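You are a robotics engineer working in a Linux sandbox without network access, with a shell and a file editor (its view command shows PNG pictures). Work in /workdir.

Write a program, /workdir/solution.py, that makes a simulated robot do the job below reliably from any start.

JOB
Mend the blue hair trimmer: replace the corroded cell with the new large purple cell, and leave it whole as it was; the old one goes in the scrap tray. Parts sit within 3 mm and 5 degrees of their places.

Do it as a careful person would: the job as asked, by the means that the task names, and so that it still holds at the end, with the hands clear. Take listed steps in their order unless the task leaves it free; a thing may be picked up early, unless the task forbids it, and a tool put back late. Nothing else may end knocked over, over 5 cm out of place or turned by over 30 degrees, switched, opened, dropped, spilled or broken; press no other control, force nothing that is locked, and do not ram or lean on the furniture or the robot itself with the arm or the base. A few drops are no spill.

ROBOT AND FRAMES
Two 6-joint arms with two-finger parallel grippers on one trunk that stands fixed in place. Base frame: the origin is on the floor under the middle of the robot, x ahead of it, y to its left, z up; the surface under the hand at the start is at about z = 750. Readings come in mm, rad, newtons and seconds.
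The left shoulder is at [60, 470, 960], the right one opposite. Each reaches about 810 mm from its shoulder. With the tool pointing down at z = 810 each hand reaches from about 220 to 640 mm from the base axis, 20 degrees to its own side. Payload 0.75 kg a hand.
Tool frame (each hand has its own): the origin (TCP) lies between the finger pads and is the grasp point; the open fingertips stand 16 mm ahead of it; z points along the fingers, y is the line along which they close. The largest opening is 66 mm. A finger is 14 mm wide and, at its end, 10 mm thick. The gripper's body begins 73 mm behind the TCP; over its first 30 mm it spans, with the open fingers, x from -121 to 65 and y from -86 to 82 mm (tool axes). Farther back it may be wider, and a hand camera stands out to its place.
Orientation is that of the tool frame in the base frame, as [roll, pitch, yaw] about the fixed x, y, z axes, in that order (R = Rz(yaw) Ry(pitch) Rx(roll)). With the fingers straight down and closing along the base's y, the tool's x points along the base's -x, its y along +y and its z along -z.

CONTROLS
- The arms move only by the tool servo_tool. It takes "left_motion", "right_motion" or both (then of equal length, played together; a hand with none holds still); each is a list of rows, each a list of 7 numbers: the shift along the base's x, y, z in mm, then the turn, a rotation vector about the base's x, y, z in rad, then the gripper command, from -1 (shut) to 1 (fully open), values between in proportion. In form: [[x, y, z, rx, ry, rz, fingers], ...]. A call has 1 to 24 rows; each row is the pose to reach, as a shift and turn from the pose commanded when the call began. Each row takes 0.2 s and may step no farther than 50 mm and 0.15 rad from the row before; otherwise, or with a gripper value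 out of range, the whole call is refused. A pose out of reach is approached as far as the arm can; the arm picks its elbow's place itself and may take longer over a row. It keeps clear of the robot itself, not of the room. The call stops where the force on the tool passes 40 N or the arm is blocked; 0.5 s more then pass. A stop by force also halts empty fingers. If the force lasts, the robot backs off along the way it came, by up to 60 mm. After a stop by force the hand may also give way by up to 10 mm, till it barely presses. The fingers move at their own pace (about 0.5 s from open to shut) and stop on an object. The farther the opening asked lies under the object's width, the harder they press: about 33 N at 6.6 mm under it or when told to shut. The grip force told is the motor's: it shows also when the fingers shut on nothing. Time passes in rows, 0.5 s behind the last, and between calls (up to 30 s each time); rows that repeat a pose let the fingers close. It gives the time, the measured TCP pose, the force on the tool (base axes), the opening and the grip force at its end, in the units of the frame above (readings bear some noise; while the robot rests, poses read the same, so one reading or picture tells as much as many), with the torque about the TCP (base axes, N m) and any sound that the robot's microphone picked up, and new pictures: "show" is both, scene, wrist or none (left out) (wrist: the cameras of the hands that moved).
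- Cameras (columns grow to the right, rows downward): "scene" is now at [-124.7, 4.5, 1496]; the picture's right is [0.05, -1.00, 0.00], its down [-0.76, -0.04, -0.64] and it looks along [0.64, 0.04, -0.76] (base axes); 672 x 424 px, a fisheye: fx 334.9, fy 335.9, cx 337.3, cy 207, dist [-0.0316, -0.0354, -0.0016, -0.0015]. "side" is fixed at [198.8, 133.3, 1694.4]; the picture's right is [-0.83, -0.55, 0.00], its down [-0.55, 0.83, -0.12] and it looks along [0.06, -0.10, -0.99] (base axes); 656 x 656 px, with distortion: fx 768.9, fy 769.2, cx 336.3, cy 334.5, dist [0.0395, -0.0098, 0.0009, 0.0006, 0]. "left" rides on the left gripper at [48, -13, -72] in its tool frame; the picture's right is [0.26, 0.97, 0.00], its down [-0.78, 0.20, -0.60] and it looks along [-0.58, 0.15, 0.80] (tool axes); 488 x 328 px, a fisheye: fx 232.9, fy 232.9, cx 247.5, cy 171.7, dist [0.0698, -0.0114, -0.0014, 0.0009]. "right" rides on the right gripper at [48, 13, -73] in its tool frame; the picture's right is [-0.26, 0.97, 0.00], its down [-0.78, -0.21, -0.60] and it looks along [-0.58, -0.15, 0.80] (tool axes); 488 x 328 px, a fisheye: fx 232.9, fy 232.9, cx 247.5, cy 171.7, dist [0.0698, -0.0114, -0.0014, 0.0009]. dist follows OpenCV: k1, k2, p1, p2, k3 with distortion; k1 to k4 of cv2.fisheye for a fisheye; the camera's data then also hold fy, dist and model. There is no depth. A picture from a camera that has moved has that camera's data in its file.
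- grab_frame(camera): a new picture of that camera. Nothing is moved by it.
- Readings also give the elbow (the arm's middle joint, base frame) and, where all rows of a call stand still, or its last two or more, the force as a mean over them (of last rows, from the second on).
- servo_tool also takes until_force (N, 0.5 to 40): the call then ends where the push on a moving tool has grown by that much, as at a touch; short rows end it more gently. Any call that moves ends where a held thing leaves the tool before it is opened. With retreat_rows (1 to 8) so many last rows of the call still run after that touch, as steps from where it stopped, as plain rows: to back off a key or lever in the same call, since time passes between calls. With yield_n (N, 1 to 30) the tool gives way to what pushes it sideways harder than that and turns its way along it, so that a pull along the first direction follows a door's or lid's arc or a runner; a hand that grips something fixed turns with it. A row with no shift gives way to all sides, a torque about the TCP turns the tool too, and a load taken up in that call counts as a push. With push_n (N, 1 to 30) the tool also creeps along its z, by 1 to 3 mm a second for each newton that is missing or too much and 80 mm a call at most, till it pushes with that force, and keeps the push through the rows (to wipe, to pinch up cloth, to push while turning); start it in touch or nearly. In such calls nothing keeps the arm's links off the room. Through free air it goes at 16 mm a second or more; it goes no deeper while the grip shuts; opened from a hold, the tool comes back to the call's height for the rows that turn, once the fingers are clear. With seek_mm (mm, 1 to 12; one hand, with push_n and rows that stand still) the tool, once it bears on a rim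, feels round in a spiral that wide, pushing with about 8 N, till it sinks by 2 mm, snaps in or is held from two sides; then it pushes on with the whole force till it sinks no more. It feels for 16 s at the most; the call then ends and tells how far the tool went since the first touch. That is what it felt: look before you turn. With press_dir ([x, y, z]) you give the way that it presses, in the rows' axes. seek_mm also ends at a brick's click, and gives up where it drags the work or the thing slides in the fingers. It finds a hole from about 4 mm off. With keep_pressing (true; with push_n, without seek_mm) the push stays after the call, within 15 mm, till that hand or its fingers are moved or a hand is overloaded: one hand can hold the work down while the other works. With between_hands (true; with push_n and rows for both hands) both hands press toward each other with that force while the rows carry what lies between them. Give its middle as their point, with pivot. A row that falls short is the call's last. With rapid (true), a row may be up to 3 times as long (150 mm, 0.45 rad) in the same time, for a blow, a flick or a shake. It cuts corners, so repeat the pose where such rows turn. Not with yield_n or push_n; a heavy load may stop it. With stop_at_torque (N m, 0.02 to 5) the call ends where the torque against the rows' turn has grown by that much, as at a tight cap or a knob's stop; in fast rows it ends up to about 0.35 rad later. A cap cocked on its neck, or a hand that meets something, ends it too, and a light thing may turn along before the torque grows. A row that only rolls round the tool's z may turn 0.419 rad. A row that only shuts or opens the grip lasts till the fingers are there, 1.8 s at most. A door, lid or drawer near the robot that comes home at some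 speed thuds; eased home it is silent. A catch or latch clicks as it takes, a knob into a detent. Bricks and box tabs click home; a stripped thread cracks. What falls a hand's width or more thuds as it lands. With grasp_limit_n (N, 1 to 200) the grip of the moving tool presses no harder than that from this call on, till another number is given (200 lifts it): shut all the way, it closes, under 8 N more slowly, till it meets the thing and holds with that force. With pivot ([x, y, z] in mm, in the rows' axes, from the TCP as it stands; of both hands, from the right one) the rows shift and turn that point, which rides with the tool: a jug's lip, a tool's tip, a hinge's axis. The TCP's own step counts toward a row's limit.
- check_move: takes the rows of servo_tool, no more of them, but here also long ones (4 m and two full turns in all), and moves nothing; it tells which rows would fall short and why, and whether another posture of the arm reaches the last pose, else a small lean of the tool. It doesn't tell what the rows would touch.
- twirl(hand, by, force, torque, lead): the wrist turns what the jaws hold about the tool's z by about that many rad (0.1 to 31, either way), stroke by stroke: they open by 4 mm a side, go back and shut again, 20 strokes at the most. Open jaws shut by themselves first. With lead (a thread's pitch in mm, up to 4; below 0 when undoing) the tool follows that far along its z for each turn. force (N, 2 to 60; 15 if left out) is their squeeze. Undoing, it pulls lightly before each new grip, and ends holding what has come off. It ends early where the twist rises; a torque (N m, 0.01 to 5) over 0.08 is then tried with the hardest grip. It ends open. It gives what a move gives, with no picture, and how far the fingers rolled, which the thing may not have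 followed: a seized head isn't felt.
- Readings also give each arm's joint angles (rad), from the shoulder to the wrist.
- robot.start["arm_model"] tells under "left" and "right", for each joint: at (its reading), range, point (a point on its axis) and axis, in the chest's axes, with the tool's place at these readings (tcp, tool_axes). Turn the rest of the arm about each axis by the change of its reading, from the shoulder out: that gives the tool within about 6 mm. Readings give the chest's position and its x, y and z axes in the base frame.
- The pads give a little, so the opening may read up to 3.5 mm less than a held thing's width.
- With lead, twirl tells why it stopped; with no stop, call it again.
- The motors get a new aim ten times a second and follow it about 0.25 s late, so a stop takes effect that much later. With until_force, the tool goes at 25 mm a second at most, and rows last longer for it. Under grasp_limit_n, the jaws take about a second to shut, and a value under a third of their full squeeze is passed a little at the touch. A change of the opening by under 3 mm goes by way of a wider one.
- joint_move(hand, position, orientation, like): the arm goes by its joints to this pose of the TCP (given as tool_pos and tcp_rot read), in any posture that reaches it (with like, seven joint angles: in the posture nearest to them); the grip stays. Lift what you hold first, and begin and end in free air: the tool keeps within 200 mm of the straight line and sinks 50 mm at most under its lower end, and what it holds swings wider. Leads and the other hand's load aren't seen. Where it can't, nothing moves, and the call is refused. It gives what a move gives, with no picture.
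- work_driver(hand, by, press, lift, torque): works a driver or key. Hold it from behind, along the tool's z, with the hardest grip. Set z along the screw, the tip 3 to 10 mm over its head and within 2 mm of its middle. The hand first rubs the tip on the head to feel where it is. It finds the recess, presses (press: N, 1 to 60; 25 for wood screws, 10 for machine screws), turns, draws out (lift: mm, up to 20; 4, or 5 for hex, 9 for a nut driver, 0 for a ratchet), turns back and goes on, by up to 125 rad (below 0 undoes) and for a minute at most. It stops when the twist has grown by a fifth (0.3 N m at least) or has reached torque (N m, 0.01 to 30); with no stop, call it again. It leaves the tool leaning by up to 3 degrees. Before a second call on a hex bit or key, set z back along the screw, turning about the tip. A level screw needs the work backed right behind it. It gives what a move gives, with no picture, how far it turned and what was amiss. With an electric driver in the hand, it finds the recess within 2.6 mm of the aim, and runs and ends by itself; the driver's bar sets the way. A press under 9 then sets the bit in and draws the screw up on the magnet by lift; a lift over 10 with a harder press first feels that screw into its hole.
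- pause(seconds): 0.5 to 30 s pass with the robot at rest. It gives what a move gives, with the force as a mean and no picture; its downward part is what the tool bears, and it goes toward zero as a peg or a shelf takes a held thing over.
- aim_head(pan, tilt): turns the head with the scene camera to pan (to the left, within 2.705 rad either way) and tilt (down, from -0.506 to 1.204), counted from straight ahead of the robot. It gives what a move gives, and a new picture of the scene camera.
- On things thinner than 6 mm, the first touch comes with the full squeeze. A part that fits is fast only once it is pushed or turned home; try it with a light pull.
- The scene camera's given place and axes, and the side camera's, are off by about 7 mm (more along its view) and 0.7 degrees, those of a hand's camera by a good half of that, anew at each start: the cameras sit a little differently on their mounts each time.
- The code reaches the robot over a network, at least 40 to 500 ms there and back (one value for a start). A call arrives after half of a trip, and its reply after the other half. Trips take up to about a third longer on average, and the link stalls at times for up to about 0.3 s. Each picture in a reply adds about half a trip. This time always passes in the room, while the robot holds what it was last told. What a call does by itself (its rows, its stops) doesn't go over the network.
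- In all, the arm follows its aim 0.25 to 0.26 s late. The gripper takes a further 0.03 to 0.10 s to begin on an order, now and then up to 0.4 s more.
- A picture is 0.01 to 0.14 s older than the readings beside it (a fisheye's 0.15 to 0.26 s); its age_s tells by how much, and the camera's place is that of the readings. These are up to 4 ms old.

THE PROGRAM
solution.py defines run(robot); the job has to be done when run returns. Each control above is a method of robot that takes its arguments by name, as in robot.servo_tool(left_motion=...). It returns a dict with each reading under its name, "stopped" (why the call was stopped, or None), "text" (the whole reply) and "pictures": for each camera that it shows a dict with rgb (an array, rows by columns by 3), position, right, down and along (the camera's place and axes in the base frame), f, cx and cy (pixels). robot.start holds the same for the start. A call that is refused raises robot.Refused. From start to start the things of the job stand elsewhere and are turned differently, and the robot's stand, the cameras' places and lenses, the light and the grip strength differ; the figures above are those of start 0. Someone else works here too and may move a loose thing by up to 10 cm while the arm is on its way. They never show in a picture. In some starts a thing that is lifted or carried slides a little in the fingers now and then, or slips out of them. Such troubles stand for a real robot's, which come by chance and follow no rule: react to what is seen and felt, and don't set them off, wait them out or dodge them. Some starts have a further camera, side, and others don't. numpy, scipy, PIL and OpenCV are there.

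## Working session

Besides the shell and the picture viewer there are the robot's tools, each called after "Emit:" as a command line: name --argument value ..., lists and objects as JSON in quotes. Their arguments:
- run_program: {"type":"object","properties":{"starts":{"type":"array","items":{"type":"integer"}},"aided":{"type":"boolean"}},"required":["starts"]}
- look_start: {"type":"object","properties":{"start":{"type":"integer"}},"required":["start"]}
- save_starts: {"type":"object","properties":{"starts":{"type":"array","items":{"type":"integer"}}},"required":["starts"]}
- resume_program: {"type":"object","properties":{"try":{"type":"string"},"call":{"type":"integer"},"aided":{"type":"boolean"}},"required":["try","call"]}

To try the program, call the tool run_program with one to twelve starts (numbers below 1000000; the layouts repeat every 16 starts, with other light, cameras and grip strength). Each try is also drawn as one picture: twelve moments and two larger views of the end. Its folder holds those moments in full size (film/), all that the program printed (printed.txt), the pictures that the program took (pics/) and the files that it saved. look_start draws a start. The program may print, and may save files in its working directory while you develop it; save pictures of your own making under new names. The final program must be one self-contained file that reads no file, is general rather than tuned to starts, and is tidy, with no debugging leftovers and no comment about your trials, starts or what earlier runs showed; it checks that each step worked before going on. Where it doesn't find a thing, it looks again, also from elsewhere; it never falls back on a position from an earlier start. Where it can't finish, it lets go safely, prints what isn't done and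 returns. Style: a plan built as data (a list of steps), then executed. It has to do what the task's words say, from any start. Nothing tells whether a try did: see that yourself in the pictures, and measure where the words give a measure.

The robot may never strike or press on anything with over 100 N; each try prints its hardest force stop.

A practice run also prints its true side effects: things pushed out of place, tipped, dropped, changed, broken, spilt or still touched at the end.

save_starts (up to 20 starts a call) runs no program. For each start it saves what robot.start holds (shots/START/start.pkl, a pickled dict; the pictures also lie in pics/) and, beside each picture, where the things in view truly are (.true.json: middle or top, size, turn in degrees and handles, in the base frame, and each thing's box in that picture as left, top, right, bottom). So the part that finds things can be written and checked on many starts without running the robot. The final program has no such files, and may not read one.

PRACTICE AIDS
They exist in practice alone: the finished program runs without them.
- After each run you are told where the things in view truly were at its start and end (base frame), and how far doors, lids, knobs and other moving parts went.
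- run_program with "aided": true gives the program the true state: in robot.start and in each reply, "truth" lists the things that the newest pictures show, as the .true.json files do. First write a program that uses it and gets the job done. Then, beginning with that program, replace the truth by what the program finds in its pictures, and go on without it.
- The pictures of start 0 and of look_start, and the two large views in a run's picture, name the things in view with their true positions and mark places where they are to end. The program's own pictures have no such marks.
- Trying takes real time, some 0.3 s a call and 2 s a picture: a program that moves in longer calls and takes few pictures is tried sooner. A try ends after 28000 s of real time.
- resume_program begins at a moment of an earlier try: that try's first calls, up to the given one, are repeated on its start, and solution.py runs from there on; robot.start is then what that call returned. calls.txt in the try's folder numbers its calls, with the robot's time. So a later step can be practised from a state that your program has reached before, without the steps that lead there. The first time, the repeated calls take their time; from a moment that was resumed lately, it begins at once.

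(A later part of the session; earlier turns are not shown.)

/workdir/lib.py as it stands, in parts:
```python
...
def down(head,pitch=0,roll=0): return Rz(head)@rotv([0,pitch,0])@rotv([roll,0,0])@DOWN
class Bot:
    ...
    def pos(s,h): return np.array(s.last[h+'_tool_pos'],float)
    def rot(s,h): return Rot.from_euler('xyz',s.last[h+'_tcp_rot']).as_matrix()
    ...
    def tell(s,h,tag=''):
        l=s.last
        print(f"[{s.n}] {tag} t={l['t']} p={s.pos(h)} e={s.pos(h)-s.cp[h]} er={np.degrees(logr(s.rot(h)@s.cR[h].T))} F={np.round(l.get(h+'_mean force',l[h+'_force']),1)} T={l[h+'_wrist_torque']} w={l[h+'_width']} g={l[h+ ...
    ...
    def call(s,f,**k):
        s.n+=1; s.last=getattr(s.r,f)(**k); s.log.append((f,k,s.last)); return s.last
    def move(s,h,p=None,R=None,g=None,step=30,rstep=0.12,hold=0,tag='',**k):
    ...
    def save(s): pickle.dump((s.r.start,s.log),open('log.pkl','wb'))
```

View /workdir/v/m.png

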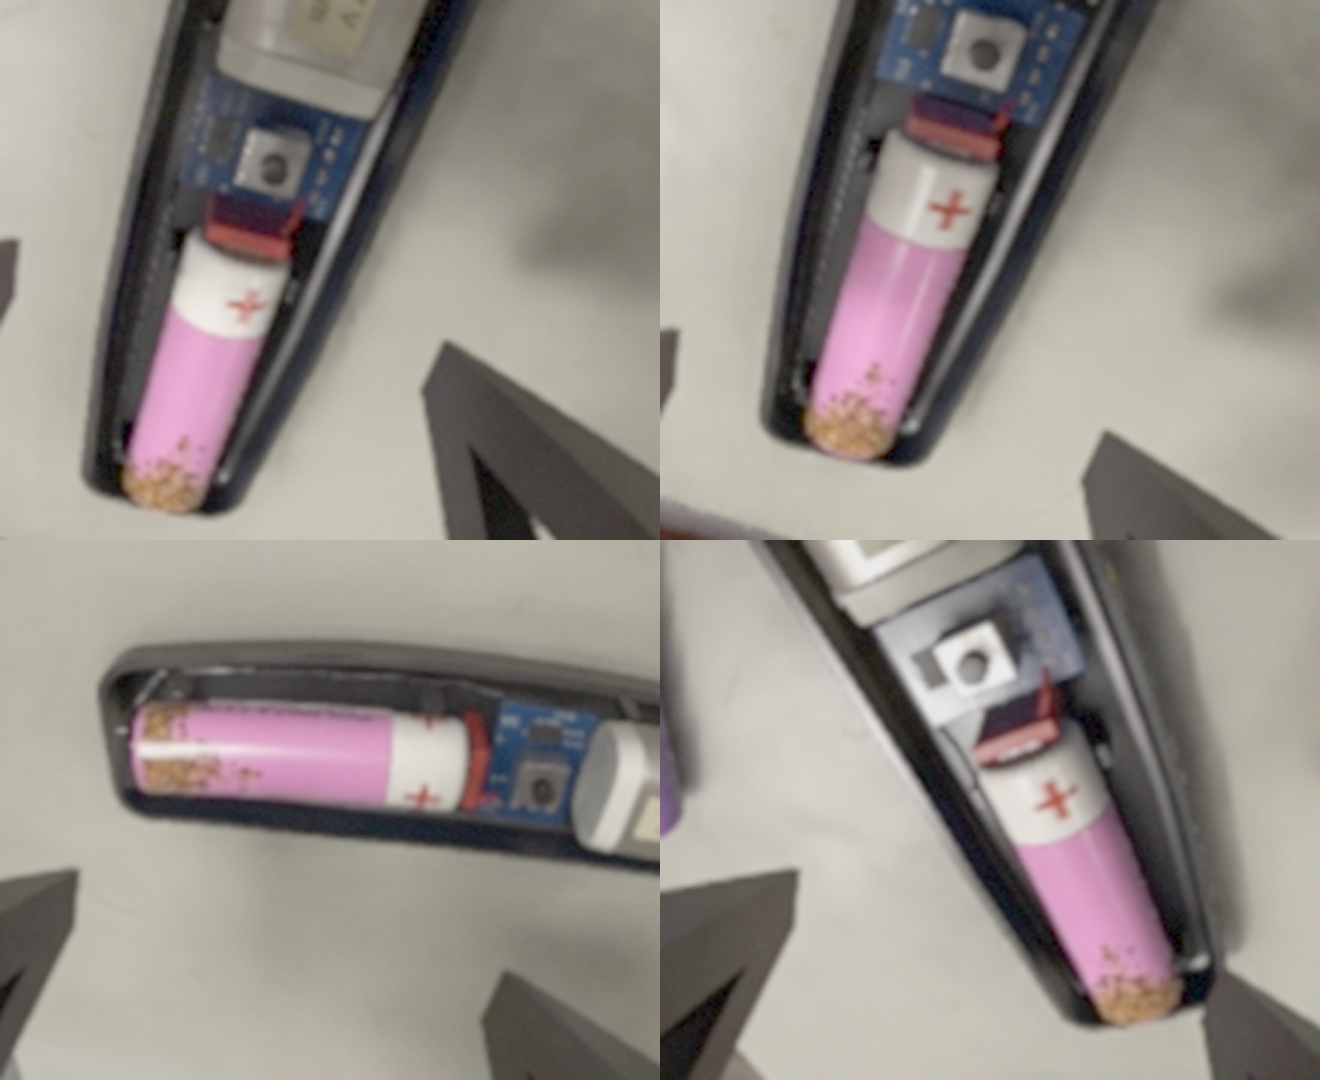

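```bash
cd /workdir; cat > kin.py <<'E'
import numpy as np, math
from scipy.spatial.transform import Rotation as Rot
def rotv(v): return Rot.from_rotvec(v).as_matrix()
def logr(R): return Rot.from_matrix(R).as_rotvec()
class Kin:
    def __init__(s,start,hand):
        m=start['arm_model'][hand]; k=[i for i,a in enumerate(m['axis']) if any(a)]
        s.k=k
        s.at=np.array(m['at'])[k]; s.range=np.array(m['range'])[k]
        s.axis=np.array(m['axis'])[k]; s.axis/=np.linalg.norm(s.axis,axis=1)[:,None]
        ch=np.array(start['chest position'])
        s.point=np.array(m['point'])[k]+ch; s.tcp=np.array(m['tcp'])+ch
        s.R=Rot.from_matrix(np.array(m['tool_axes']).T).as_matrix()
    def fk(s,q):
        R=np.eye(3); t=np.zeros(3); A=[];P=[]
        for a,p,d in zip(s.axis,s.point,q-s.at):
            A.append(R@a); P.append(R@p+t)
            r=rotv(a*d); t=R@(p-r@p)+t; R=R@r
        p=R@s.tcp+t; A=np.array(A);P=np.array(P)
        return p,R@s.R,np.vstack([np.cross(A,p-P).T,A.T])
    def ik(s,p,R,q):
        q=np.array(q,float)
        for i in range(30):
            pp,RR,J=s.fk(q); e=np.r_[p-pp,logr(R@RR.T)]
            W=np.array([1,1,1,200,200,200.])
            if np.abs(e*W).max()<1e-3: break
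            J=J*W[:,None]; d=np.linalg.solve(J.T@J+1e-1*np.eye(6),J.T@(e*W)); q+=d*min(1,0.3/np.abs(d).max())
        return q
E
python3 - <<'E'
import pickle,numpy as np
from kin import *
np.set_printoptions(precision=1,suppress=True,linewidth=160)
for run,h in [('002_start0','left'),('008_start13','right')]:
    st,log=pickle.load(open(f'runs/{run}/log.pkl','rb'))
    K=Kin(st,h); cp=np.array(st[h+'_tool_pos']); cR=Rot.from_euler('xyz',st[h+'_tcp_rot']).as_matrix()
    qp=K.at
    for f,k,r in log:
        if h+'_motion' not in k: continue
        row=k[h+'_motion'][-1]; cp=cp+row[:3]; cR=rotv(row[3:6])@cR
        q=np.array(r[h+'_joint angles'])[K.k]; p,R,J=K.fk(q)
        pr=np.array(r[h+'_tool_pos']); Rr=Rot.from_euler('xyz',r[h+'_tcp_rot']).as_matrix()
        qr=K.ik(pr,Rr,q); qc=K.ik(cp,cR,q)
        print(p-pr,'lag',(qc-qr)*1e3,'moved',(qr-qp)*1e3); qp=qr
E
```

```text
[-0.2 -0.4  0.3] lag [  2.8  14.  -30.5  -4.7  12.2   0.4] moved [ 442.2  669.6 -508.9    6.2 -169.2 -565.6]
[ 0.1 -0.3  0.7] lag [  0.4  10.4 -11.3  -3.9   7.2  -1.4] moved [   0.8  111.1  113.6   -0.8 -235.5    0.2]
[-0.1 -0.7  0.8] lag [  1.3   8.4 -23.3  -9.3  10.4   5.3] moved [-0.5 12.5  0.5  1.4  4.1 -8.2]
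[ 0.3 -0.2  0.1] lag [  2.8   6.4 -22.  -14.4   6.7  12.4] moved [ -0.6   0.2 -13.4  -0.3   6.8  -0.4]
[-0.1 -0.4  0.2] lag [  0.7 -14.6  -3.6  -5.   -3.2   7.1] moved [ -43.1 -126.3  342.1   -0.2 -198.9  -43.7]
[0.1 0.3 0. ] lag [  2.5 -15.6 -12.3 -12.4  -0.7  15.9] moved [ -1.1 -13.1   4.6   2.2  -5.6  -1.7]
[-0.2  0.2 -0. ] lag [  3.8 -15.5 -15.9 -13.7   0.5  14.2] moved [ 0.5 -1.1 -4.9 -6.1  1.2 10.4]
[-0.2 -0.2  0. ] lag [  2.7  17.8 -57.6  -4.9  35.5   9.5] moved [  83.1  449.8 -842.5    3.9  394.6   73.3]
[-0.  -0.4  0.4] lag [  5.2  15.9 -48.7  -9.2  30.6  11. ] moved [  0.2  22.9 -72.4  -0.5  43.2   7.5]
[-0.6 -0.4 -0.6] lag [  6.8  11.  -42.  -11.3  30.4   9.3] moved [ 1.  -0.9  9.3 -2.3 -8.   3.5]
[-0.1  0.2 -0.3] lag [ -5.1 -23.1  -1.1  16.4  -7.7  -3.1] moved [ -44.1 -341.5  662.8  -17.4 -288.3 1521. ]
[ 0.2 -0.5  0.4] lag [ -9.2 -25.7  -8.   23.3  -3.4 -15.8] moved [ -0.8 -19.4   4.6   9.7 -12.    9.9]
[ 0.5 -0.3 -0.1] lag [ -6.7 -24.2 -15.5  15.6   1.5 -14. ] moved [ -6.8  -4.6   1.2  14.9  -0.3 -14.8]
[ 0.4  0.5 -0.4] lag [-3.   8.2 -6.4  4.5  1.2 -0.9] moved [ 296.4    5.4  116.9 -629.4  -30.8  671. ]
[ 0.6  0.1 -0.4] lag [ -6.    5.6 -13.4  15.6   0.1 -16.2] moved [-0.1 10.7  0.6 -6.6  2.4 14.4]
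[ 0.1 -0.1 -0.1] lag [ -7.9   2.6 -15.7  16.8  -5.5 -17.6] moved [ -1.1   0.5  -4.9   9.9   4.6 -13.9]
[ 0.2 -0.3 -0.1] lag [ -1.2   3.9 -21.4  13.6   1.6 -14.2] moved [  -0.5  130.3 -251.    32.2  103.   -73.6]
[ 0.1  0.5 -0.6] lag [ -3.2   2.5 -16.   10.6  -0.3  -3. ] moved [  0.8   5.6 -27.2  16.6   3.8 -25.4]
[0.  0.4 0.1] lag [-5.3 -1.2 -9.8 12.8 -4.  -1.2] moved [ 0.1  1.9 -0.2 -5.4  1.4  9.5]
[ 0.4  0.4 -0.1] lag [ -5.4 -20.4   0.4   6.3 -13.1  -2. ] moved [   2.8 -240.5  509.8  -99.4 -192.4  174.9]
[-0.2 -0.2 -0.1] lag [ -8.4 -22.   -2.9  15.7 -17.   -6.9] moved [ -2.3 -18.2   3.1  -2.7  -9.1   2.7]
[0.5 0.2 0.3] lag [ -6.6 -22.2  -7.1  10.6 -16.2  -6.7] moved [-4.9 -1.9  1.4 14.4 -4.6 -4.9]
[-0.1 -0.3 -0.4] lag [ -8.6 -21.   16.9  16.8 -25.3 -10.7] moved [  55.8  -82.7  345.4  -19.  -249.4 1527.7]
[0.1 0.2 0.3] lag [-12.4   7.5   1.7  41.  -24.8 -40.1] moved [   4.1  422.3 -286.6  270.6 -320.3 -131.8]
[-0.  -0.5  0.4] lag [-13.1   7.   -5.   29.8 -13.7 -36. ] moved [  90.5  175.1 -207.7  -15.4    4.8  106.6]
[-0.   0.2  0.8] lag [-15.9   1.    3.7  39.6 -14.7 -44.8] moved [-10.3  13.7 -14.5  21.  -11.5 -27.9]
[-0.  -0.  -0.1] lag [-14.7  -5.4   9.7  40.3 -15.  -44.6] moved [-4.  -0.2  3.4  8.3 -1.6 -8.5]
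[-0.5 -0.3 -0.2] lag [-13.2   1.1  12.1  40.7 -23.7 -43.8] moved [-1.5  1.7  0.3  2.2 -1.6 -5.1]
[-0.3 -0.4 -0.5] lag [-13.5   0.8  14.5  42.  -25.3 -43.7] moved [ 0.3  8.7 -0.1  1.4 -8.7 -4.3]
[-0.1 -0.7 -0.4] lag [-12.1   3.2  14.4  41.7 -25.2 -44.9] moved [ -1.4   6.2   2.2   2.9 -10.2  -3. ]
[-0.2 -0.1  0.6] lag [-11.2   4.7   9.3  39.6 -23.6 -42.2] moved [ -1.    7.2   6.8   4.9 -11.5  -6.9]
[0.3 0.2 0. ] lag [-10.   14.9   6.7  39.3 -24.8 -42.9] moved [-1.1 -1.3  4.   3.1 -8.6 -3.6]
[0.1 0.  0.4] lag [ -9.5 -21.6  -5.2  33.6  -7.7 -33.6] moved [ -0.5 -14.5  -1.3 -10.2  43.9  16.1]
[-0.3 -0.1 -0. ] lag [ -9.3 -17.2  -6.2  34.9 -10.2 -34.9] moved [-0.3 -4.4  1.  -1.3  2.5  1.3]
[-0.1 -0.6 -0.4] lag [ -6.2   2.1   1.8  26.5 -23.5 -22.7] moved [ 12.9  13.8  -1.  -21.8 -15.4  17.2]
[ 0.4 -0.   0.6] lag [-13.2   1.7   1.7  42.6 -21.9 -45.1] moved [  0.8   2.9   1.6  11.9 -24.6  -1.8]
[ 0.5 -0.6 -0.2] lag [ -6.5  10.6   2.2  23.9 -15.3 -29.3] moved [-0.5  6.2  1.3 -4.5 -3.5  0.9]
[-0.  -0.1  0.1] lag [-11.    8.2   3.3  37.3 -20.1 -37.1] moved [ -2.   13.4   0.3  11.1  -9.6 -22.3]
[-0.1 -0.3  0.2] lag [-10.    4.4   4.1  38.6 -18.8 -40. ] moved [-5.5  1.   0.9 11.9 -6.7 -4.7]
[-0.3  0.5  0.5] lag [-12.9   5.1  -0.4  35.6 -14.  -37.1] moved [ 2.9 -0.7  4.6  3.1 -4.8 -2.9]
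[-0.2  0.3  0.5] lag [-12.6  -9.3  -2.5  28.7  -2.9 -29.4] moved [-0.3  0.   0.1  2.6  4.4 -1. ]
[0.1 0.3 0.5] lag [-13.2 -21.1  -5.7  27.8  -0.9 -25.8] moved [ 0.6 -2.2  0.5 -3.4 14.   3.1]
[-0.9  0.  -0.1] lag [-15.  -32.4  -7.6  31.6  -4.4 -32.9] moved [ 1.9 -2.3 -1.7 -8.  19.8 13.7]
[-0.2  0.1 -0.2] lag [-15.  -42.2 -10.   29.8  -6.8 -29.9] moved [-0.1 -3.2 -2.  -2.3 19.   3.7]
[-0.4 -0.2  0.4] lag [-15.2 -53.1  -8.3  30.3 -10.2 -30.4] moved [ 0.2 -1.8 -6.9 -4.4 20.5  7. ]
[-0.7 -0.3 -0.8] lag [-15.2 -62.8 -11.6  30.   -6.7 -27.4] moved [ 0.1 -2.4 -2.7 -3.5 13.9  3.6]
[-0.4  0.5  0.5] lag [-14.7 -73.7  -9.7  28.7  -5.4 -27. ] moved [-0.5 -0.9 -8.7 -2.5 16.5  6.2]
[-0.1 -0.5 -0.3] lag [ -9.1 -26.6  -5.9  28.2  -7.3 -22.7] moved [ -5.6 -58.4 -11.5  -3.1  20.1   2.1]
```

```bash
cd /workdir; cat > solution.py <<'E'
import sys; sys.path.insert(0,'/workdir')
from lib import *
from kin import Kin
def run(robot):
    b=Bot(robot)
    b.move('left',[300,330,980])
    h='right'; K=Kin(robot.start,h)
    R=down(-1.4,0.3); p=np.array([370,-40,830.])
    b.call('joint_move',hand=h,position=list(p),orientation=list(Rot.from_matrix(R).as_euler('xyz')))
    b.cp[h]=p; b.cR[h]=R; b.tell(h)
    def q(): return K.ik(b.pos(h),b.rot(h),np.array(b.last[h+'_joint angles'])[K.k])
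    q0=K.ik(p,R,q()); print(q0)
    def go(d,hold=1):
        qc=q0+np.array(d)*1e-3; pp,RR,_=K.fk(qc)
        dd=pp-b.cp[h]; w=logr(RR@b.cR[h].T)
        n=max(1,math.ceil(np.linalg.norm(dd)/20),math.ceil(np.linalg.norm(w)/0.1))
        rows=[[*(dd*i/n),*(w*i/n),1] for i in range(1,n+1)]; rows+=[rows[-1]]*hold
        b.call('servo_tool',right_motion=rows); b.cp[h]=pp; b.cR[h]=RR
        print(b.last['t'],np.round(d),'q',np.round((q()-q0)*1e3,1),'lag',np.round((qc-q())*1e3,1),b.last[h+'_force'])
    go([0]*6)
    for s in [30,30,25,20,15,10,5,0,-5,-10,-15,-20,-25,-30,-30,-20,-10,0,10,20,30,31,32,33,-30,30,-30]:
        go(np.array([1,1,-1,1,1,1])*s)
    for i in range(3):
        b.call('pause',seconds=3); print(np.round((q()-q0)*1e3,1))
    b.save()
E
```

```text
(no output)
```

Emit:
run_program --starts '[13,4]'

```text
start 13: the program ran to its end; ended at 52 s after 33 calls; force stops 0; side effects: none; picture: runs/010_start13/film.png
truly, at the start (base frame, mm): large trimmer shell middle [388.0, -22.0, 764.0], turned -84.0 degrees; large purple cell middle [314.0, -13.0, 759.0], turned -111.0 degrees; blue trimmer cover middle [390.0, -40.0, 769.0], turned -84.0 degrees; scrap tray top [380.0, -235.0, 754.0], turned -90.0 degrees; scrap tray middle [380.0, -235.0, 762.0], turned -90.0 degrees; new parts tray middle [375.0, 170.0, 756.0], turned -90.0 degrees; flux brush middle [568.0, -303.0, 754.0], turned -92.0 degrees; battery cell middle [605.0, -130.0, 759.0], turned -180.0 degrees; battery cell middle [605.0, -88.0, 759.0], turned -180.0 degrees; spare cell tray middle [605.0, -90.0, 754.0], turned 90.0 degrees; brass wool pot middle [634.0, -218.0, 766.0], turned 90.0 degrees; battery cell middle [605.0, -46.0, 759.0], turned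 -180.0 degrees; flux tin lid middle [634.0, -298.0, 768.0], turned 90.0 degrees; flux tin middle [634.0, -298.0, 761.0], turned 90.0 degrees; charger button middle [658.0, 70.0, 775.0], slid to -0.0 (shut 0.0, open 1.0); cell charger plug middle [625.0, 277.0, 806.0], turned 0.0 degrees
truly, at the end (base frame, mm): large trimmer shell middle [388.0, -22.0, 764.0], turned -84.0 degrees; large purple cell middle [314.0, -13.0, 759.0], turned -111.0 degrees; blue trimmer cover middle [390.0, -40.0, 769.0], turned -84.0 degrees; scrap tray top [380.0, -235.0, 754.0], turned -90.0 degrees; scrap tray middle [380.0, -235.0, 762.0], turned -90.0 degrees; battery cell middle [605.0, -46.0, 759.0], turned -180.0 degrees; new parts tray middle [375.0, 170.0, 756.0], turned -90.0 degrees; spare cell tray middle [605.0, -90.0, 754.0], turned 90.0 degrees; battery cell middle [605.0, -130.0, 759.0], turned -180.0 degrees; brass wool pot middle [634.0, -218.0, 766.0], turned 90.0 degrees; charger button middle [658.0, 70.0, 775.0], slid to -0.0 (shut 0.0, open 1.0); cell charger middle [670.0, 40.0, 768.0], turned -90.0 degrees; flux brush middle [568.0, -303.0, 754.0], turned -92.0 degrees; cell charger spring contact middle [687.0, 62.0, 780.0], slid to -0.6 (shut -1.0, open 2.0); cell tester middle [725.0, -85.0, 764.0], turned -90.0 degrees; cell charger cord middle [634.0, 185.0, 757.0]
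truly, parts that move: charger button slides from 0 (shut) to 1 (open) mm: -0 at the start, -0 to -0 on the way, -0 at the end; cell charger spring contact slides from -1 (shut) to 2 (open) mm: -0.6 at the start, -0.6 to -0.6 on the way, -0.6 at the end
 0.3 30.3  5.8 -6.1  1.6  2.6] lag [ -5.3 -35.3  -0.8   1.1  -6.6  -7.6] [2.8, 4.1, -2.8]
18.2 [-10 -10  10 -10 -10 -10] q [ -8.6  23.5  16.6  -5.3 -10.  -10.3] lag [ -1.4 -33.5  -6.6  -4.7   0.    0.3] [4.4, 5.1, -2.2]
19.4 [-15 -15  15 -15 -15 -15] q [-11.1  22.1  17.5 -14.5 -11.5 -10.6] lag [ -3.9 -37.1  -2.5  -0.5  -3.5  -4.4] [3.6, 3.0, -1.8]
20.6 [-20 -20  20 -20 -20 -20] q [-17.2  16.8  19.1 -19.7 -16.  -19.1] lag [ -2.8 -36.8   0.9  -0.3  -4.   -0.9] [2.9, 3.9, -1.2]
21.8 [-25 -25  25 -25 -25 -25] q [-20.7  12.4  19.7 -26.3 -16.2 -19.4] lag [ -4.3 -37.4   5.3   1.3  -8.8  -5.6] [3.7, 5.4, -1.9]
23.0 [-30 -30  30 -30 -30 -30] q [-27.    5.9  25.5 -28.2 -18.3 -25.1] lag [ -3.  -35.9   4.5  -1.8 -11.7  -4.9] [4.3, 4.8, -2.3]
24.2 [-30 -30  30 -30 -30 -30] q [-27.1   5.3  25.8 -28.3 -18.  -25.1] lag [ -2.9 -35.3   4.2  -1.7 -12.   -4.9] [4.1, 4.5, -1.1]
25.4 [-20 -20  20 -20 -20 -20] q [-19.9   5.1  30.1 -21.9 -22.4 -25. ] lag [ -0.1 -25.1 -10.1   1.9   2.4   5. ] [2.0, 3.7, -1.6]
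26.6 [-10 -10  10 -10 -10 -10] q [-10.2   4.3  28.6 -15.  -15.9  -9. ] lag [  0.2 -14.3 -18.6   5.    5.9  -1. ] [-2.5, -2.0, 0.1]
27.8 [0 0 0 0 0 0] q [-0.4  9.2  6.9 -7.5  3.3  0.4] lag [ 0.4 -9.2 -6.9  7.5 -3.3 -0.4] [-4.0, -4.0, 0.7]
29.2 [ 10  10 -10  10  10  10] q [11.7 14.6  5.5  6.6  2.8 10.8] lag [ -1.7  -4.6 -15.5   3.4   7.2  -0.8] [-3.6, -3.7, 0.9]
30.4 [ 20  20 -20  20  20  20] q [21.1 22.6 -6.4 11.3 20.6 20.9] lag [ -1.1  -2.6 -13.6   8.7  -0.6  -0.9] [-2.4, -4.7, 1.0]
31.6 [ 30  30 -30  30  30  30] q [ 31.3  35.7 -21.5  23.1  33.1  30.7] lag [-1.3 -5.7 -8.5  6.9 -3.1 -0.7] [-3.6, -3.1, 0.3]
32.8 [ 31  31 -31  31  31  31] q [ 31.3  36.  -21.8  26.3  33.3  30.6] lag [-0.3 -5.  -9.2  4.7 -2.3  0.4] [-1.2, -1.5, 1.6]
34.0 [ 32  32 -32  32  32  32] q [ 31.3  36.3 -21.7  26.4  32.8  30.4] lag [  0.7  -4.3 -10.3   5.6  -0.8   1.6] [-0.9, -1.1, 0.8]
35.3 [ 33  33 -33  33  33  33] q [ 32.2  37.9 -24.3  31.6  34.8  30.1] lag [ 0.8 -4.9 -8.7  1.4 -1.8  2.9] [-0.2, -0.2, 1.3]
36.9 [-30 -30  30 -30 -30 -30] q [-31.2  -1.7  42.6 -26.8 -32.7 -32. ] lag [  1.2 -28.3 -12.6  -3.2   2.7   2. ] [4.5, 3.4, -3.0]
38.5 [ 30  30 -30  30  30  30] q [ 30.9  33.2 -19.3  24.1  34.7  31.6] lag [ -0.9  -3.2 -10.7   5.9  -4.7  -1.6] [-3.9, -3.6, -0.2]
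40.2 [-30 -30  30 -30 -30 -30] q [-29.8   1.4  35.2 -24.1 -27.6 -33.4] lag [ -0.2 -31.4  -5.2  -5.9  -2.4   3.4] [5.0, 4.3, -1.9]
[-29.9  -0.1  36.1 -24.2 -27.  -33.3]
[-30.6  -3.4  40.5 -22.7 -30.5 -35.1]
[-30.7  -4.7  40.9 -23.3 -30.4 -35.6]

start 4: the program ran to its end; ended at 51 s after 33 calls; force stops 0; side effects: none; picture: runs/010_start4/film.png
truly, at the start (base frame, mm): large trimmer shell middle [353.0, 22.0, 764.0], turned -104.0 degrees; large purple cell middle [251.0, -60.0, 759.0], turned 76.0 degrees; blue trimmer cover middle [349.0, 5.0, 769.0], turned -104.0 degrees; scrap tray top [280.0, -185.0, 754.0], turned -90.0 degrees; scrap tray middle [280.0, -185.0, 762.0], turned -90.0 degrees; new parts tray middle [275.0, 220.0, 756.0], turned -90.0 degrees; flux brush middle [468.0, -253.0, 754.0], turned -92.0 degrees; flux tin lid middle [534.0, -248.0, 768.0], turned 90.0 degrees; brass wool pot middle [534.0, -168.0, 766.0], turned 90.0 degrees; flux tin middle [534.0, -248.0, 761.0], turned 90.0 degrees; battery cell middle [505.0, 4.0, 759.0], turned -180.0 degrees; charger button middle [558.0, 120.0, 775.0], slid to -0.0 (shut 0.0, open 1.0); battery cell middle [505.0, -80.0, 759.0], turned -180.0 degrees; computer mouse middle [535.0, -350.0, 772.0], turned 174.0 degrees; cordless soldering iron middle [604.0, -200.0, 784.0], turned 90.0 degrees; battery cell middle [505.0, -38.0, 759.0], turned -180.0 degrees
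truly, at the end (base frame, mm): large trimmer shell middle [353.0, 22.0, 764.0], turned -104.0 degrees; large purple cell middle [251.0, -60.0, 759.0], turned 76.0 degrees; blue trimmer cover middle [349.0, 5.0, 769.0], turned -104.0 degrees; scrap tray top [280.0, -185.0, 754.0], turned -90.0 degrees; battery cell middle [505.0, -38.0, 759.0], turned -180.0 degrees; battery cell middle [505.0, -80.0, 759.0], turned -180.0 degrees; spare cell tray middle [505.0, -40.0, 754.0], turned 90.0 degrees; battery cell middle [505.0, 4.0, 759.0], turned -180.0 degrees; scrap tray middle [280.0, -185.0, 762.0], turned -90.0 degrees; brass wool pot middle [534.0, -168.0, 766.0], turned 90.0 degrees; flux brush middle [468.0, -253.0, 754.0], turned -92.0 degrees; cell charger middle [570.0, 90.0, 768.0], turned -90.0 degrees; flux tin lid middle [534.0, -248.0, 768.0], turned 90.0 degrees; flux tin middle [534.0, -248.0, 761.0], turned 90.0 degrees; cell tester middle [625.0, -35.0, 764.0], turned -90.0 degrees; charger button middle [558.0, 120.0, 775.0], slid to -0.0 (shut 0.0, open 1.0)
truly, parts that move: charger button slides from 0 (shut) to 1 (open) mm: -0 at the start, -0 to -0 on the way, -0 at the end; cell charger spring contact slides from -1 (shut) to 2 (open) mm: -0.6 at the start, -0.6 to -0.6 on the way, -0.6 at the end
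  7.2  0.2] lag [ -3.4 -38.8   6.2   3.4 -12.2  -5.2] [4.1, 5.0, -2.2]
17.9 [-10 -10  10 -10 -10 -10] q [ -7.3  25.8   9.2  -5.8  -3.9 -13.4] lag [ -2.7 -35.8   0.8  -4.2  -6.1   3.4] [3.3, 5.0, -1.6]
19.1 [-15 -15  15 -15 -15 -15] q [-12.8  23.4  10.5 -11.7  -4.4 -14.6] lag [ -2.2 -38.4   4.5  -3.3 -10.6  -0.4] [3.5, 4.4, -1.5]
20.3 [-20 -20  20 -20 -20 -20] q [-21.5  13.4  24.8 -12.3 -16.9 -26.5] lag [  1.5 -33.4  -4.8  -7.7  -3.1   6.5] [4.7, 5.0, -2.2]
21.6 [-25 -25  25 -25 -25 -25] q [-21.4  12.4  24.1 -25.2 -18.3 -24.7] lag [ -3.6 -37.4   0.9   0.2  -6.7  -0.3] [3.8, 3.9, -2.2]
22.8 [-30 -30  30 -30 -30 -30] q [-29.3   6.1  29.4 -26.2 -25.  -34.3] lag [ -0.7 -36.1   0.6  -3.8  -5.    4.3] [4.7, 5.2, -1.2]
24.0 [-30 -30  30 -30 -30 -30] q [-30.1   5.1  31.  -23.6 -26.3 -36.8] lag [  0.1 -35.1  -1.   -6.4  -3.7   6.8] [3.7, 4.9, -1.1]
25.2 [-20 -20  20 -20 -20 -20] q [-18.2   4.8  32.2 -25.7 -25.6 -12.6] lag [ -1.8 -24.8 -12.2   5.7   5.6  -7.4] [-0.5, 0.0, -1.8]
26.4 [-10 -10  10 -10 -10 -10] q [-11.    4.3  22.5 -11.6  -7.6  -9.6] lag [  1.  -14.3 -12.5   1.6  -2.4  -0.4] [-2.1, -2.3, 0.1]
27.6 [0 0 0 0 0 0] q [ 0.7  5.7 11.7 -8.1  1.   1.5] lag [ -0.7  -5.7 -11.7   8.1  -1.   -1.5] [-2.9, -3.2, 0.5]
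28.9 [ 10  10 -10  10  10  10] q [ 9.  17.1 -1.2  4.3 12.9 10.7] lag [ 1.  -7.1 -8.8  5.7 -2.9 -0.7] [-3.0, -3.8, 0.6]
30.1 [ 20  20 -20  20  20  20] q [19.1 24.3 -4.9 18.  16.2 12. ] lag [  0.9  -4.3 -15.1   2.    3.8   8. ] [-4.0, -3.8, 0.9]
31.3 [ 30  30 -30  30  30  30] q [ 29.7  36.7 -18.5  23.1  27.8  31.9] lag [  0.3  -6.7 -11.5   6.9   2.2  -1.9] [-3.0, -3.5, 0.6]
32.5 [ 31  31 -31  31  31  31] q [ 29.4  37.  -17.1  30.8  27.9  28.2] lag [  1.6  -6.  -13.9   0.2   3.1   2.8] [-2.7, -3.5, 0.3]
33.6 [ 32  32 -32  32  32  32] q [ 29.5  37.2 -17.6  30.7  28.1  28.5] lag [  2.5  -5.2 -14.4   1.3   3.9   3.5] [-1.8, -3.4, 0.7]
34.8 [ 33  33 -33  33  33  33] q [ 29.6  37.5 -18.   30.7  28.2  28.7] lag [  3.4  -4.5 -15.    2.3   4.8   4.3] [-1.5, -1.9, 1.6]
36.4 [-30 -30  30 -30 -30 -30] q [-30.6   7.9  28.1 -31.3 -22.2 -27.6] lag [  0.6 -37.9   1.9   1.3  -7.8  -2.4] [4.5, 4.2, -1.8]
38.0 [ 30  30 -30  30  30  30] q [ 29.5  35.2 -14.5  28.9  28.2  29.5] lag [  0.5  -5.2 -15.5   1.1   1.8   0.5] [-3.4, -4.9, -0.2]
39.6 [-30 -30  30 -30 -30 -30] q [-28.3   4.5  30.7 -30.8 -24.7 -25.5] lag [ -1.7 -34.5  -0.7   0.8  -5.3  -4.5] [4.3, 5.6, -2.4]
[-28.1   2.9  31.7 -31.6 -25.  -24.7]
[-28.8   0.   34.1 -29.3 -25.4 -26.7]
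[-28.4  -1.9  35.  -30.8 -26.3 -25.1]
```

```bash
cd /workdir; cat runs/010*/printed.txt | cut -c1-170;  cat runs/011*/printed.txt | cut -c1-170
```

```text
[1]  t=2.5 p=[302.  330.1 984.5] e=[2.  0.1 4.5] er=[-0.51  0.29  0.12] F=[ 3.2 -1.1  0.5] T=[0.07, 0.09, -0.04] w=65.8 g=0.0 stop=None []
[2]  t=4.5 p=[369.6 -42.7 826.4] e=[-0.4 -2.7 -3.6] er=[-0.45  0.23  0.17] F=[0.8 0.  2.1] T=[-0.12, 0.09, 0.11] w=66.0 g=0.0 stop=None []
[0.86 0.64 1.43 0.3  0.9  2.09]
5.7 [0 0 0 0 0 0] q [-2.6  4.7  6.4 -0.2 -0.4 -6.2] lag [ 2.6 -4.7 -6.4  0.2  0.4  6.2] [0.3, -0.2, 1.7]
7.3 [ 30  30 -30  30  30  30] q [ 30.7  34.1 -13.2  22.8  24.4  28.6] lag [ -0.7  -4.1 -16.8   7.2   5.6   1.4] [-3.2, -4.0, 1.9]
8.5 [ 30  30 -30  30  30  30] q [ 30.8  34.6 -14.5  22.6  25.1  29. ] lag [ -0.8  -4.6 -15.5   7.4   4.9   1. ] [-3.9, -3.1, 0.1]
9.7 [ 25  25 -25  25  25  25] q [ 26.2  34.4 -17.1  21.6  31.   31.8] lag [-1.2 -9.4 -7.9  3.4 -6.  -6.8] [-2.0, -2.3, 0.4]
10.9 [ 20  20 -20  20  20  20] q [ 21.8  34.1 -13.9  23.2  20.5  23.6] lag [ -1.8 -14.1  -6.1  -3.2  -0.5  -3.6] [1.7, 2.0, 0.0]
12.2 [ 15  15 -15  15  15  15] q [ 18.6  33.6 -12.7  15.   19.3  21.8] lag [ -3.6 -18.6  -2.3  -0.   -4.3  -6.8] [0.2, 1.0, -0.7]
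13.4 [ 10  10 -10  10  10  10] q [11.2 33.5 -5.9 13.6 11.9 11.1] lag [ -1.2 -23.5  -4.1  -3.6  -1.9  -1.1] [2.9, 3.4, -0.4]
14.6 [ 5  5 -5  5  5  5] q [ 7.1 34.5 -2.5  4.   9.8  7.5] lag [ -2.1 -29.5  -2.5   1.   -4.8  -2.5] [3.7, 3.3, -1.6]
15.8 [0 0 0 0 0 0] q [ 2.4 30.8  6.1  0.5  1.3  2.2] lag [ -2.4 -30.8  -6.1  -0.5  -1.3  -2.2] [3.8, 4.8, -2.4]
17.0 [-5 -5  5 -5 -5 -5] q [ 0.3 30.3  5.8 -6.1  1.6  2.6] lag [ -5.3 -35.3  -0.8   1.1  -6.6  -7.6] [2.8, 4.1, -2.8]
18.2 [-10 -10  10 -10 -10 -10] q [ -8.6  23.5  16.6  -5.3 -10.  -10.3] lag [ -1.4 -33.5  -6.6  -4.7   0.    0.3] [4.4, 5.1, -2.2]
19.4 [-15 -15  15 -15 -15 -15] q [-11.1  22.1  17.5 -14.5 -11.5 -10.6] lag [ -3.9 -37.1  -2.5  -0.5  -3.5  -4.4] [3.6, 3.0, -1.8]
20.6 [-20 -20  20 -20 -20 -20] q [-17.2  16.8  19.1 -19.7 -16.  -19.1] lag [ -2.8 -36.8   0.9  -0.3  -4.   -0.9] [2.9, 3.9, -1.2]
21.8 [-25 -25  25 -25 -25 -25] q [-20.7  12.4  19.7 -26.3 -16.2 -19.4] lag [ -4.3 -37.4   5.3   1.3  -8.8  -5.6] [3.7, 5.4, -1.9]
23.0 [-30 -30  30 -30 -30 -30] q [-27.    5.9  25.5 -28.2 -18.3 -25.1] lag [ -3.  -35.9   4.5  -1.8 -11.7  -4.9] [4.3, 4.8, -2.3]
24.2 [-30 -30  30 -30 -30 -30] q [-27.1   5.3  25.8 -28.3 -18.  -25.1] lag [ -2.9 -35.3   4.2  -1.7 -12.   -4.9] [4.1, 4.5, -1.1]
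25.4 [-20 -20  20 -20 -20 -20] q [-19.9   5.1  30.1 -21.9 -22.4 -25. ] lag [ -0.1 -25.1 -10.1   1.9   2.4   5. ] [2.0, 3.7, -1.6]
26.6 [-10 -10  10 -10 -10 -10] q [-10.2   4.3  28.6 -15.  -15.9  -9. ] lag [  0.2 -14.3 -18.6   5.    5.9  -1. ] [-2.5, -2.0, 0.1]
27.8 [0 0 0 0 0 0] q [-0.4  9.2  6.9 -7.5  3.3  0.4] lag [ 0.4 -9.2 -6.9  7.5 -3.3 -0.4] [-4.0, -4.0, 0.7]
29.2 [ 10  10 -10  10  10  10] q [11.7 14.6  5.5  6.6  2.8 10.8] lag [ -1.7  -4.6 -15.5   3.4   7.2  -0.8] [-3.6, -3.7, 0.9]
30.4 [ 20  20 -20  20  20  20] q [21.1 22.6 -6.4 11.3 20.6 20.9] lag [ -1.1  -2.6 -13.6   8.7  -0.6  -0.9] [-2.4, -4.7, 1.0]
31.6 [ 30  30 -30  30  30  30] q [ 31.3  35.7 -21.5  23.1  33.1  30.7] lag [-1.3 -5.7 -8.5  6.9 -3.1 -0.7] [-3.6, -3.1, 0.3]
32.8 [ 31  31 -31  31  31  31] q [ 31.3  36.  -21.8  26.3  33.3  30.6] lag [-0.3 -5.  -9.2  4.7 -2.3  0.4] [-1.2, -1.5, 1.6]
34.0 [ 32  32 -32  32  32  32] q [ 31.3  36.3 -21.7  26.4  32.8  30.4] lag [  0.7  -4.3 -10.3   5.6  -0.8   1.6] [-0.9, -1.1, 0.8]
35.3 [ 33  33 -33  33  33  33] q [ 32.2  37.9 -24.3  31.6  34.8  30.1] lag [ 0.8 -4.9 -8.7  1.4 -1.8  2.9] [-0.2, -0.2, 1.3]
36.9 [-30 -30  30 -30 -30 -30] q [-31.2  -1.7  42.6 -26.8 -32.7 -32. ] lag [  1.2 -28.3 -12.6  -3.2   2.7   2. ] [4.5, 3.4, -3.0]
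38.5 [ 30  30 -30  30  30  30] q [ 30.9  33.2 -19.3  24.1  34.7  31.6] lag [ -0.9  -3.2 -10.7   5.9  -4.7  -1.6] [-3.9, -3.6, -0.2]
40.2 [-30 -30  30 -30 -30 -30] q [-29.8   1.4  35.2 -24.1 -27.6 -33.4] lag [ -0.2 -31.4  -5.2  -5.9  -2.4   3.4] [5.0, 4.3, -1.9]
[-29.9  -0.1  36.1 -24.2 -27.  -33.3]
[-30.6  -3.4  40.5 -22.7 -30.5 -35.1]
[-30.7  -4.7  40.9 -23.3 -30.4 -35.6]
[1]  t=2.3 p=[301.5 328.4 983.6] e=[ 1.5 -1.6  3.6] er=[-0.11  0.23  0.  ] F=[ 3.3 -1.9  1.2] T=[0.07, 0.1, -0.03] w=65.9 g=0.0 stop=None []
[2]  t=4.4 p=[366.9 -45.6 822.2] e=[-3.1 -5.6 -7.8] er=[-1.22  0.66  0.16] F=[-2.6 -3.1  0.7] T=[-0.09, 0.07, 0.05] w=66.1 g=0.0 stop=None []
[0.86 0.64 1.43 0.3  0.9  2.09]
5.6 [0 0 0 0 0 0] q [-0.7  6.5 14.4 -5.2  0.4  1.4] lag [  0.7  -6.5 -14.4   5.2  -0.4  -1.4] [-2.2, -3.3, 1.2]
7.0 [ 30  30 -30  30  30  30] q [ 29.3  34.7 -12.7  29.7  28.2  24.6] lag [  0.7  -4.7 -17.3   0.3   1.8   5.4] [-3.8, -4.9, 0.3]
8.2 [ 30  30 -30  30  30  30] q [ 29.5  34.9 -13.7  29.5  28.7  25.1] lag [  0.5  -4.9 -16.3   0.5   1.3   4.9] [-3.5, -3.4, 0.7]
9.4 [ 25  25 -25  25  25  25] q [ 26.7  36.2 -21.1  27.   33.6  25.5] lag [ -1.7 -11.2  -3.9  -2.   -8.6  -0.5] [-2.0, -3.1, 1.4]
10.6 [ 20  20 -20  20  20  20] q [ 22.6  36.4 -21.4  17.8  31.8  26.4] lag [ -2.6 -16.4   1.4   2.2 -11.8  -6.4] [0.1, -0.1, 0.4]
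11.9 [ 15  15 -15  15  15  15] q [ 17.4  35.8 -18.8  17.8  24.2  18.8] lag [ -2.4 -20.8   3.8  -2.8  -9.2  -3.8] [2.0, 2.3, -0.2]
13.1 [ 10  10 -10  10  10  10] q [11.1 36.2 -7.1 14.4 15.  10.2] lag [ -1.1 -26.2  -2.9  -4.4  -5.   -0.2] [1.6, 1.5, -0.5]
14.2 [ 5  5 -5  5  5  5] q [ 8.2 35.3 -6.8  0.  15.  10.1] lag [ -3.2 -30.3   1.8   5.  -10.   -5.1] [3.1, 3.5, -1.1]
15.4 [0 0 0 0 0 0] q [ 1.6 34.4 -4.8 -1.  12.9  1.2] lag [ -1.6 -34.4   4.8   1.  -12.9  -1.2] [2.1, 4.1, -0.7]
16.6 [-5 -5  5 -5 -5 -5] q [-1.6 33.8 -1.2 -8.4  7.2  0.2] lag [ -3.4 -38.8   6.2   3.4 -12.2  -5.2] [4.1, 5.0, -2.2]
17.9 [-10 -10  10 -10 -10 -10] q [ -7.3  25.8   9.2  -5.8  -3.9 -13.4] lag [ -2.7 -35.8   0.8  -4.2  -6.1   3.4] [3.3, 5.0, -1.6]
19.1 [-15 -15  15 -15 -15 -15] q [-12.8  23.4  10.5 -11.7  -4.4 -14.6] lag [ -2.2 -38.4   4.5  -3.3 -10.6  -0.4] [3.5, 4.4, -1.5]
20.3 [-20 -20  20 -20 -20 -20] q [-21.5  13.4  24.8 -12.3 -16.9 -26.5] lag [  1.5 -33.4  -4.8  -7.7  -3.1   6.5] [4.7, 5.0, -2.2]
21.6 [-25 -25  25 -25 -25 -25] q [-21.4  12.4  24.1 -25.2 -18.3 -24.7] lag [ -3.6 -37.4   0.9   0.2  -6.7  -0.3] [3.8, 3.9, -2.2]
22.8 [-30 -30  30 -30 -30 -30] q [-29.3   6.1  29.4 -26.2 -25.  -34.3] lag [ -0.7 -36.1   0.6  -3.8  -5.    4.3] [4.7, 5.2, -1.2]
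24.0 [-30 -30  30 -30 -30 -30] q [-30.1   5.1  31.  -23.6 -26.3 -36.8] lag [  0.1 -35.1  -1.   -6.4  -3.7   6.8] [3.7, 4.9, -1.1]
25.2 [-20 -20  20 -20 -20 -20] q [-18.2   4.8  32.2 -25.7 -25.6 -12.6] lag [ -1.8 -24.8 -12.2   5.7   5.6  -7.4] [-0.5, 0.0, -1.8]
26.4 [-10 -10  10 -10 -10 -10] q [-11.    4.3  22.5 -11.6  -7.6  -9.6] lag [  1.  -14.3 -12.5   1.6  -2.4  -0.4] [-2.1, -2.3, 0.1]
27.6 [0 0 0 0 0 0] q [ 0.7  5.7 11.7 -8.1  1.   1.5] lag [ -0.7  -5.7 -11.7   8.1  -1.   -1.5] [-2.9, -3.2, 0.5]
28.9 [ 10  10 -10  10  10  10] q [ 9.  17.1 -1.2  4.3 12.9 10.7] lag [ 1.  -7.1 -8.8  5.7 -2.9 -0.7] [-3.0, -3.8, 0.6]
30.1 [ 20  20 -20  20  20  20] q [19.1 24.3 -4.9 18.  16.2 12. ] lag [  0.9  -4.3 -15.1   2.    3.8   8. ] [-4.0, -3.8, 0.9]
31.3 [ 30  30 -30  30  30  30] q [ 29.7  36.7 -18.5  23.1  27.8  31.9] lag [  0.3  -6.7 -11.5   6.9   2.2  -1.9] [-3.0, -3.5, 0.6]
32.5 [ 31  31 -31  31  31  31] q [ 29.4  37.  -17.1  30.8  27.9  28.2] lag [  1.6  -6.  -13.9   0.2   3.1   2.8] [-2.7, -3.5, 0.3]
33.6 [ 32  32 -32  32  32  32] q [ 29.5  37.2 -17.6  30.7  28.1  28.5] lag [  2.5  -5.2 -14.4   1.3   3.9   3.5] [-1.8, -3.4, 0.7]
34.8 [ 33  33 -33  33  33  33] q [ 29.6  37.5 -18.   30.7  28.2  28.7] lag [  3.4  -4.5 -15.    2.3   4.8   4.3] [-1.5, -1.9, 1.6]
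36.4 [-30 -30  30 -30 -30 -30] q [-30.6   7.9  28.1 -31.3 -22.2 -27.6] lag [  0.6 -37.9   1.9   1.3  -7.8  -2.4] [4.5, 4.2, -1.8]
38.0 [ 30  30 -30  30  30  30] q [ 29.5  35.2 -14.5  28.9  28.2  29.5] lag [  0.5  -5.2 -15.5   1.1   1.8   0.5] [-3.4, -4.9, -0.2]
39.6 [-30 -30  30 -30 -30 -30] q [-28.3   4.5  30.7 -30.8 -24.7 -25.5] lag [ -1.7 -34.5  -0.7   0.8  -5.3  -4.5] [4.3, 5.6, -2.4]
[-28.1   2.9  31.7 -31.6 -25.  -24.7]
[-28.8   0.   34.1 -29.3 -25.4 -26.7]
[-28.4  -1.9  35.  -30.8 -26.3 -25.1]cat: 'runs/011*/printed.txt': No such file or directory
```

```bash
cd /workdir; mkdir -p src; cat > src/a_geometry.py <<'E'
import math

import cv2
import numpy as np
from scipy import ndimage
from scipy.spatial.transform import Rotation

# ---------------------------------------------------------------- geometry

BENCH_Z = 750.0
UP = np.array([0.0, 0.0, 1.0])
TOOL_DOWN = np.diag([-1.0, 1.0, -1.0])


class Failure(Exception):
    """A step can't be done."""


def rotation(vector):
    return Rotation.from_rotvec(np.asarray(vector, float)).as_matrix()


def rotation_vector(matrix):
    return Rotation.from_matrix(matrix).as_rotvec()


def wrap(angle):
    return (angle + math.pi) % (2 * math.pi) - math.pi


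def pose(position=(0, 0, 0), axes=None):
    result = np.eye(4)
    result[:3, 3] = position
    if axes is not None:
        result[:3, :3] = axes
    return result


def flat_pose(x, y, yaw, z=BENCH_Z):
    return pose((x, y, z), rotation(UP * yaw))


def tool_pose(position, heading, lean=0.0):
    """Fingers down, camera looking toward `heading`; a positive lean moves the wrist that way."""
    return pose(position, rotation(UP * heading) @ rotation((0, lean, 0)) @ TOOL_DOWN)


def inverse(frame):
    return pose(-frame[:3, :3].T @ frame[:3, 3], frame[:3, :3].T)


def transform(frame, points):
    return np.asarray(points, float) @ frame[:3, :3].T + frame[:3, 3]


def shifted(frame, shift):
    return pose(frame[:3, 3] + shift, frame[:3, :3])


def yaw_of(frame):
    return math.atan2(frame[1, 0], frame[0, 0])


def difference(start, end):
    """Shift and rotation vector that lead from one pose to the other, in the outer frame."""
    return np.r_[end[:3, 3] - start[:3, 3], rotation_vector(end[:3, :3] @ start[:3, :3].T)]


def moved(frame, change):
    return pose(frame[:3, 3] + change[:3], rotation(change[3:]) @ frame[:3, :3])


def norm(vector):
    return float(np.linalg.norm(vector))


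class Kinematics:
    """Closed-form model of one arm: base yaw, shoulder, elbow, forearm roll, wrist, tool roll."""

    def __init__(self, start, hand):
        model = start["arm_model"][hand]
        points = np.array(model["point"]) + start["chest position"]
        tcp = np.array(model["tcp"]) + start["chest position"]
        self.shoulder = points[1]
        upper = points[3] - points[1]
        self.upper = norm(upper)
        self.fore = norm(points[5] - points[3])
        self.hand = norm(tcp - points[5])
        self.crank = math.pi / 2 - model["at"][1] - model["at"][3] + (
            model["at"][3] - self._bend(upper, points[5] - points[3]))
        self.crank = model["at"][3] - self._bend(upper, points[5] - points[3])

    @staticmethod
    def _bend(first, second):
        return math.acos(first @ second / (norm(first) * norm(second)))

    def forward(self, q):
        turn = rotation(UP * q[0])
        upper = turn @ rotation((0, q[1], 0))
        fore = upper @ rotation((0, q[2], 0))
        axes = fore @ Rotation.from_euler("ZYZ", q[3:]).as_matrix()
        return pose(self.shoulder + self.upper * upper[:, 2] + self.fore * fore[:, 2]
                    + self.hand * axes[:, 2], axes)

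    def joints(self, frame):
        """Joint angles for a tool pose, or None if it is too far away."""
        x, y, z = frame[:3, 3] - self.hand * frame[:3, 2] - self.shoulder
        cosine = (x * x + y * y + z * z - self.upper ** 2 - self.fore ** 2) / (2 * self.upper * self.fore)
        if abs(cosine) >= 1:
            return None
        elbow = math.acos(cosine)
        shoulder = math.atan2(math.hypot(x, y), z) - math.atan2(
            self.fore * math.sin(elbow), self.upper + self.fore * cosine)
        yaw = math.atan2(y, x)
        wrist = (rotation(UP * yaw) @ rotation((0, shoulder + elbow, 0))).T @ frame[:3, :3]
        return np.array([yaw, shoulder, elbow, math.atan2(wrist[1, 2], wrist[0, 2]),
                         math.acos(np.clip(wrist[2, 2], -1, 1)), math.atan2(wrist[2, 1], -wrist[2, 0])])

    def margin(self, frame):
        """How far (rad) a pose keeps from joint limits and singular postures; below 0 it is unusable."""
        q = self.joints(frame)
        if q is None:
            return -1.0
        return min(1.38 - q[1], q[2] - 0.25, 2.6 - q[2], 1.9 - abs(q[3]), q[4] - 0.25, 2.12 - q[4],
                   2.97 - abs(q[5]))
E
python3 - <<'E'
import re
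s=open('/workdir/src/a_geometry.py').read()
a=s.index('        upper = points[3] - points[1]'); b=s.index('    def forward')
s=s[:a]+'''        self.upper = norm(points[3] - points[1])
        self.fore = norm(points[5] - points[3])
        self.hand = norm(tcp - points[5])

'''+s[b:]
open('/workdir/src/a_geometry.py','w').write(s)
import sys; sys.path.insert(0,'/workdir/src')
from a_geometry import *
import pickle
np.set_printoptions(precision=3,suppress=True,linewidth=160)
for run,h in [('002_start0','left'),('008_start13','right')]:
    st,log=pickle.load(open(f'/workdir/runs/{run}/log.pkl','rb'))
    K=Kinematics(st,h); print(K.shoulder,K.upper,K.fore,K.hand)
    for f,k,r in log[:24:6]:
        T=pose(r[h+'_tool_pos'],Rotation.from_euler('xyz',r[h+'_tcp_rot']).as_matrix())
        q=K.joints(T); print(q, np.array(r[h+'_joint angles'])[[0,1,3,4,5,6]], np.abs(K.forward(q)-T).max().round(6))
E
```

```text
[ 60.  470.  959.9] 305.83520072091113 299.9687483722263 199.71745041432914
[-0.286  0.039  1.642  0.002  1.473 -0.285] [ 0.286 -0.157  1.84  -0.002  1.473  0.283] 0.0
[-0.684  0.693  1.581 -0.007  0.875  0.335] [ 0.684  0.497  1.777  0.005  0.876 -0.333] 0.0
[-0.724  0.803  1.337  0.007  1.006 -1.291] [ 0.724  0.607  1.532 -0.005  1.007  1.29 ] 0.0
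[-1.013  0.951  1.173  0.569  1.09  -1.849] [ 1.012  0.756  1.37  -0.569  1.089  1.848] 0.0
[  59.9 -470.1  960. ] 305.862256579657 299.9781325363567 199.72415978043313
[0.737 0.434 1.216 0.004 1.506 0.733] [0.738 0.237 1.414 0.003 1.506 0.733] 0.0
[0.737 0.434 1.216 0.004 1.506 0.733] [0.738 0.237 1.414 0.003 1.506 0.733] 0.0
[0.873 0.963 1.057 0.27  0.927 2.196] [0.873 0.766 1.257 0.271 0.925 2.194] 0.0
[0.869 0.965 1.07  0.27  0.935 2.195] [0.869 0.768 1.269 0.272 0.932 2.194] 0.0
```

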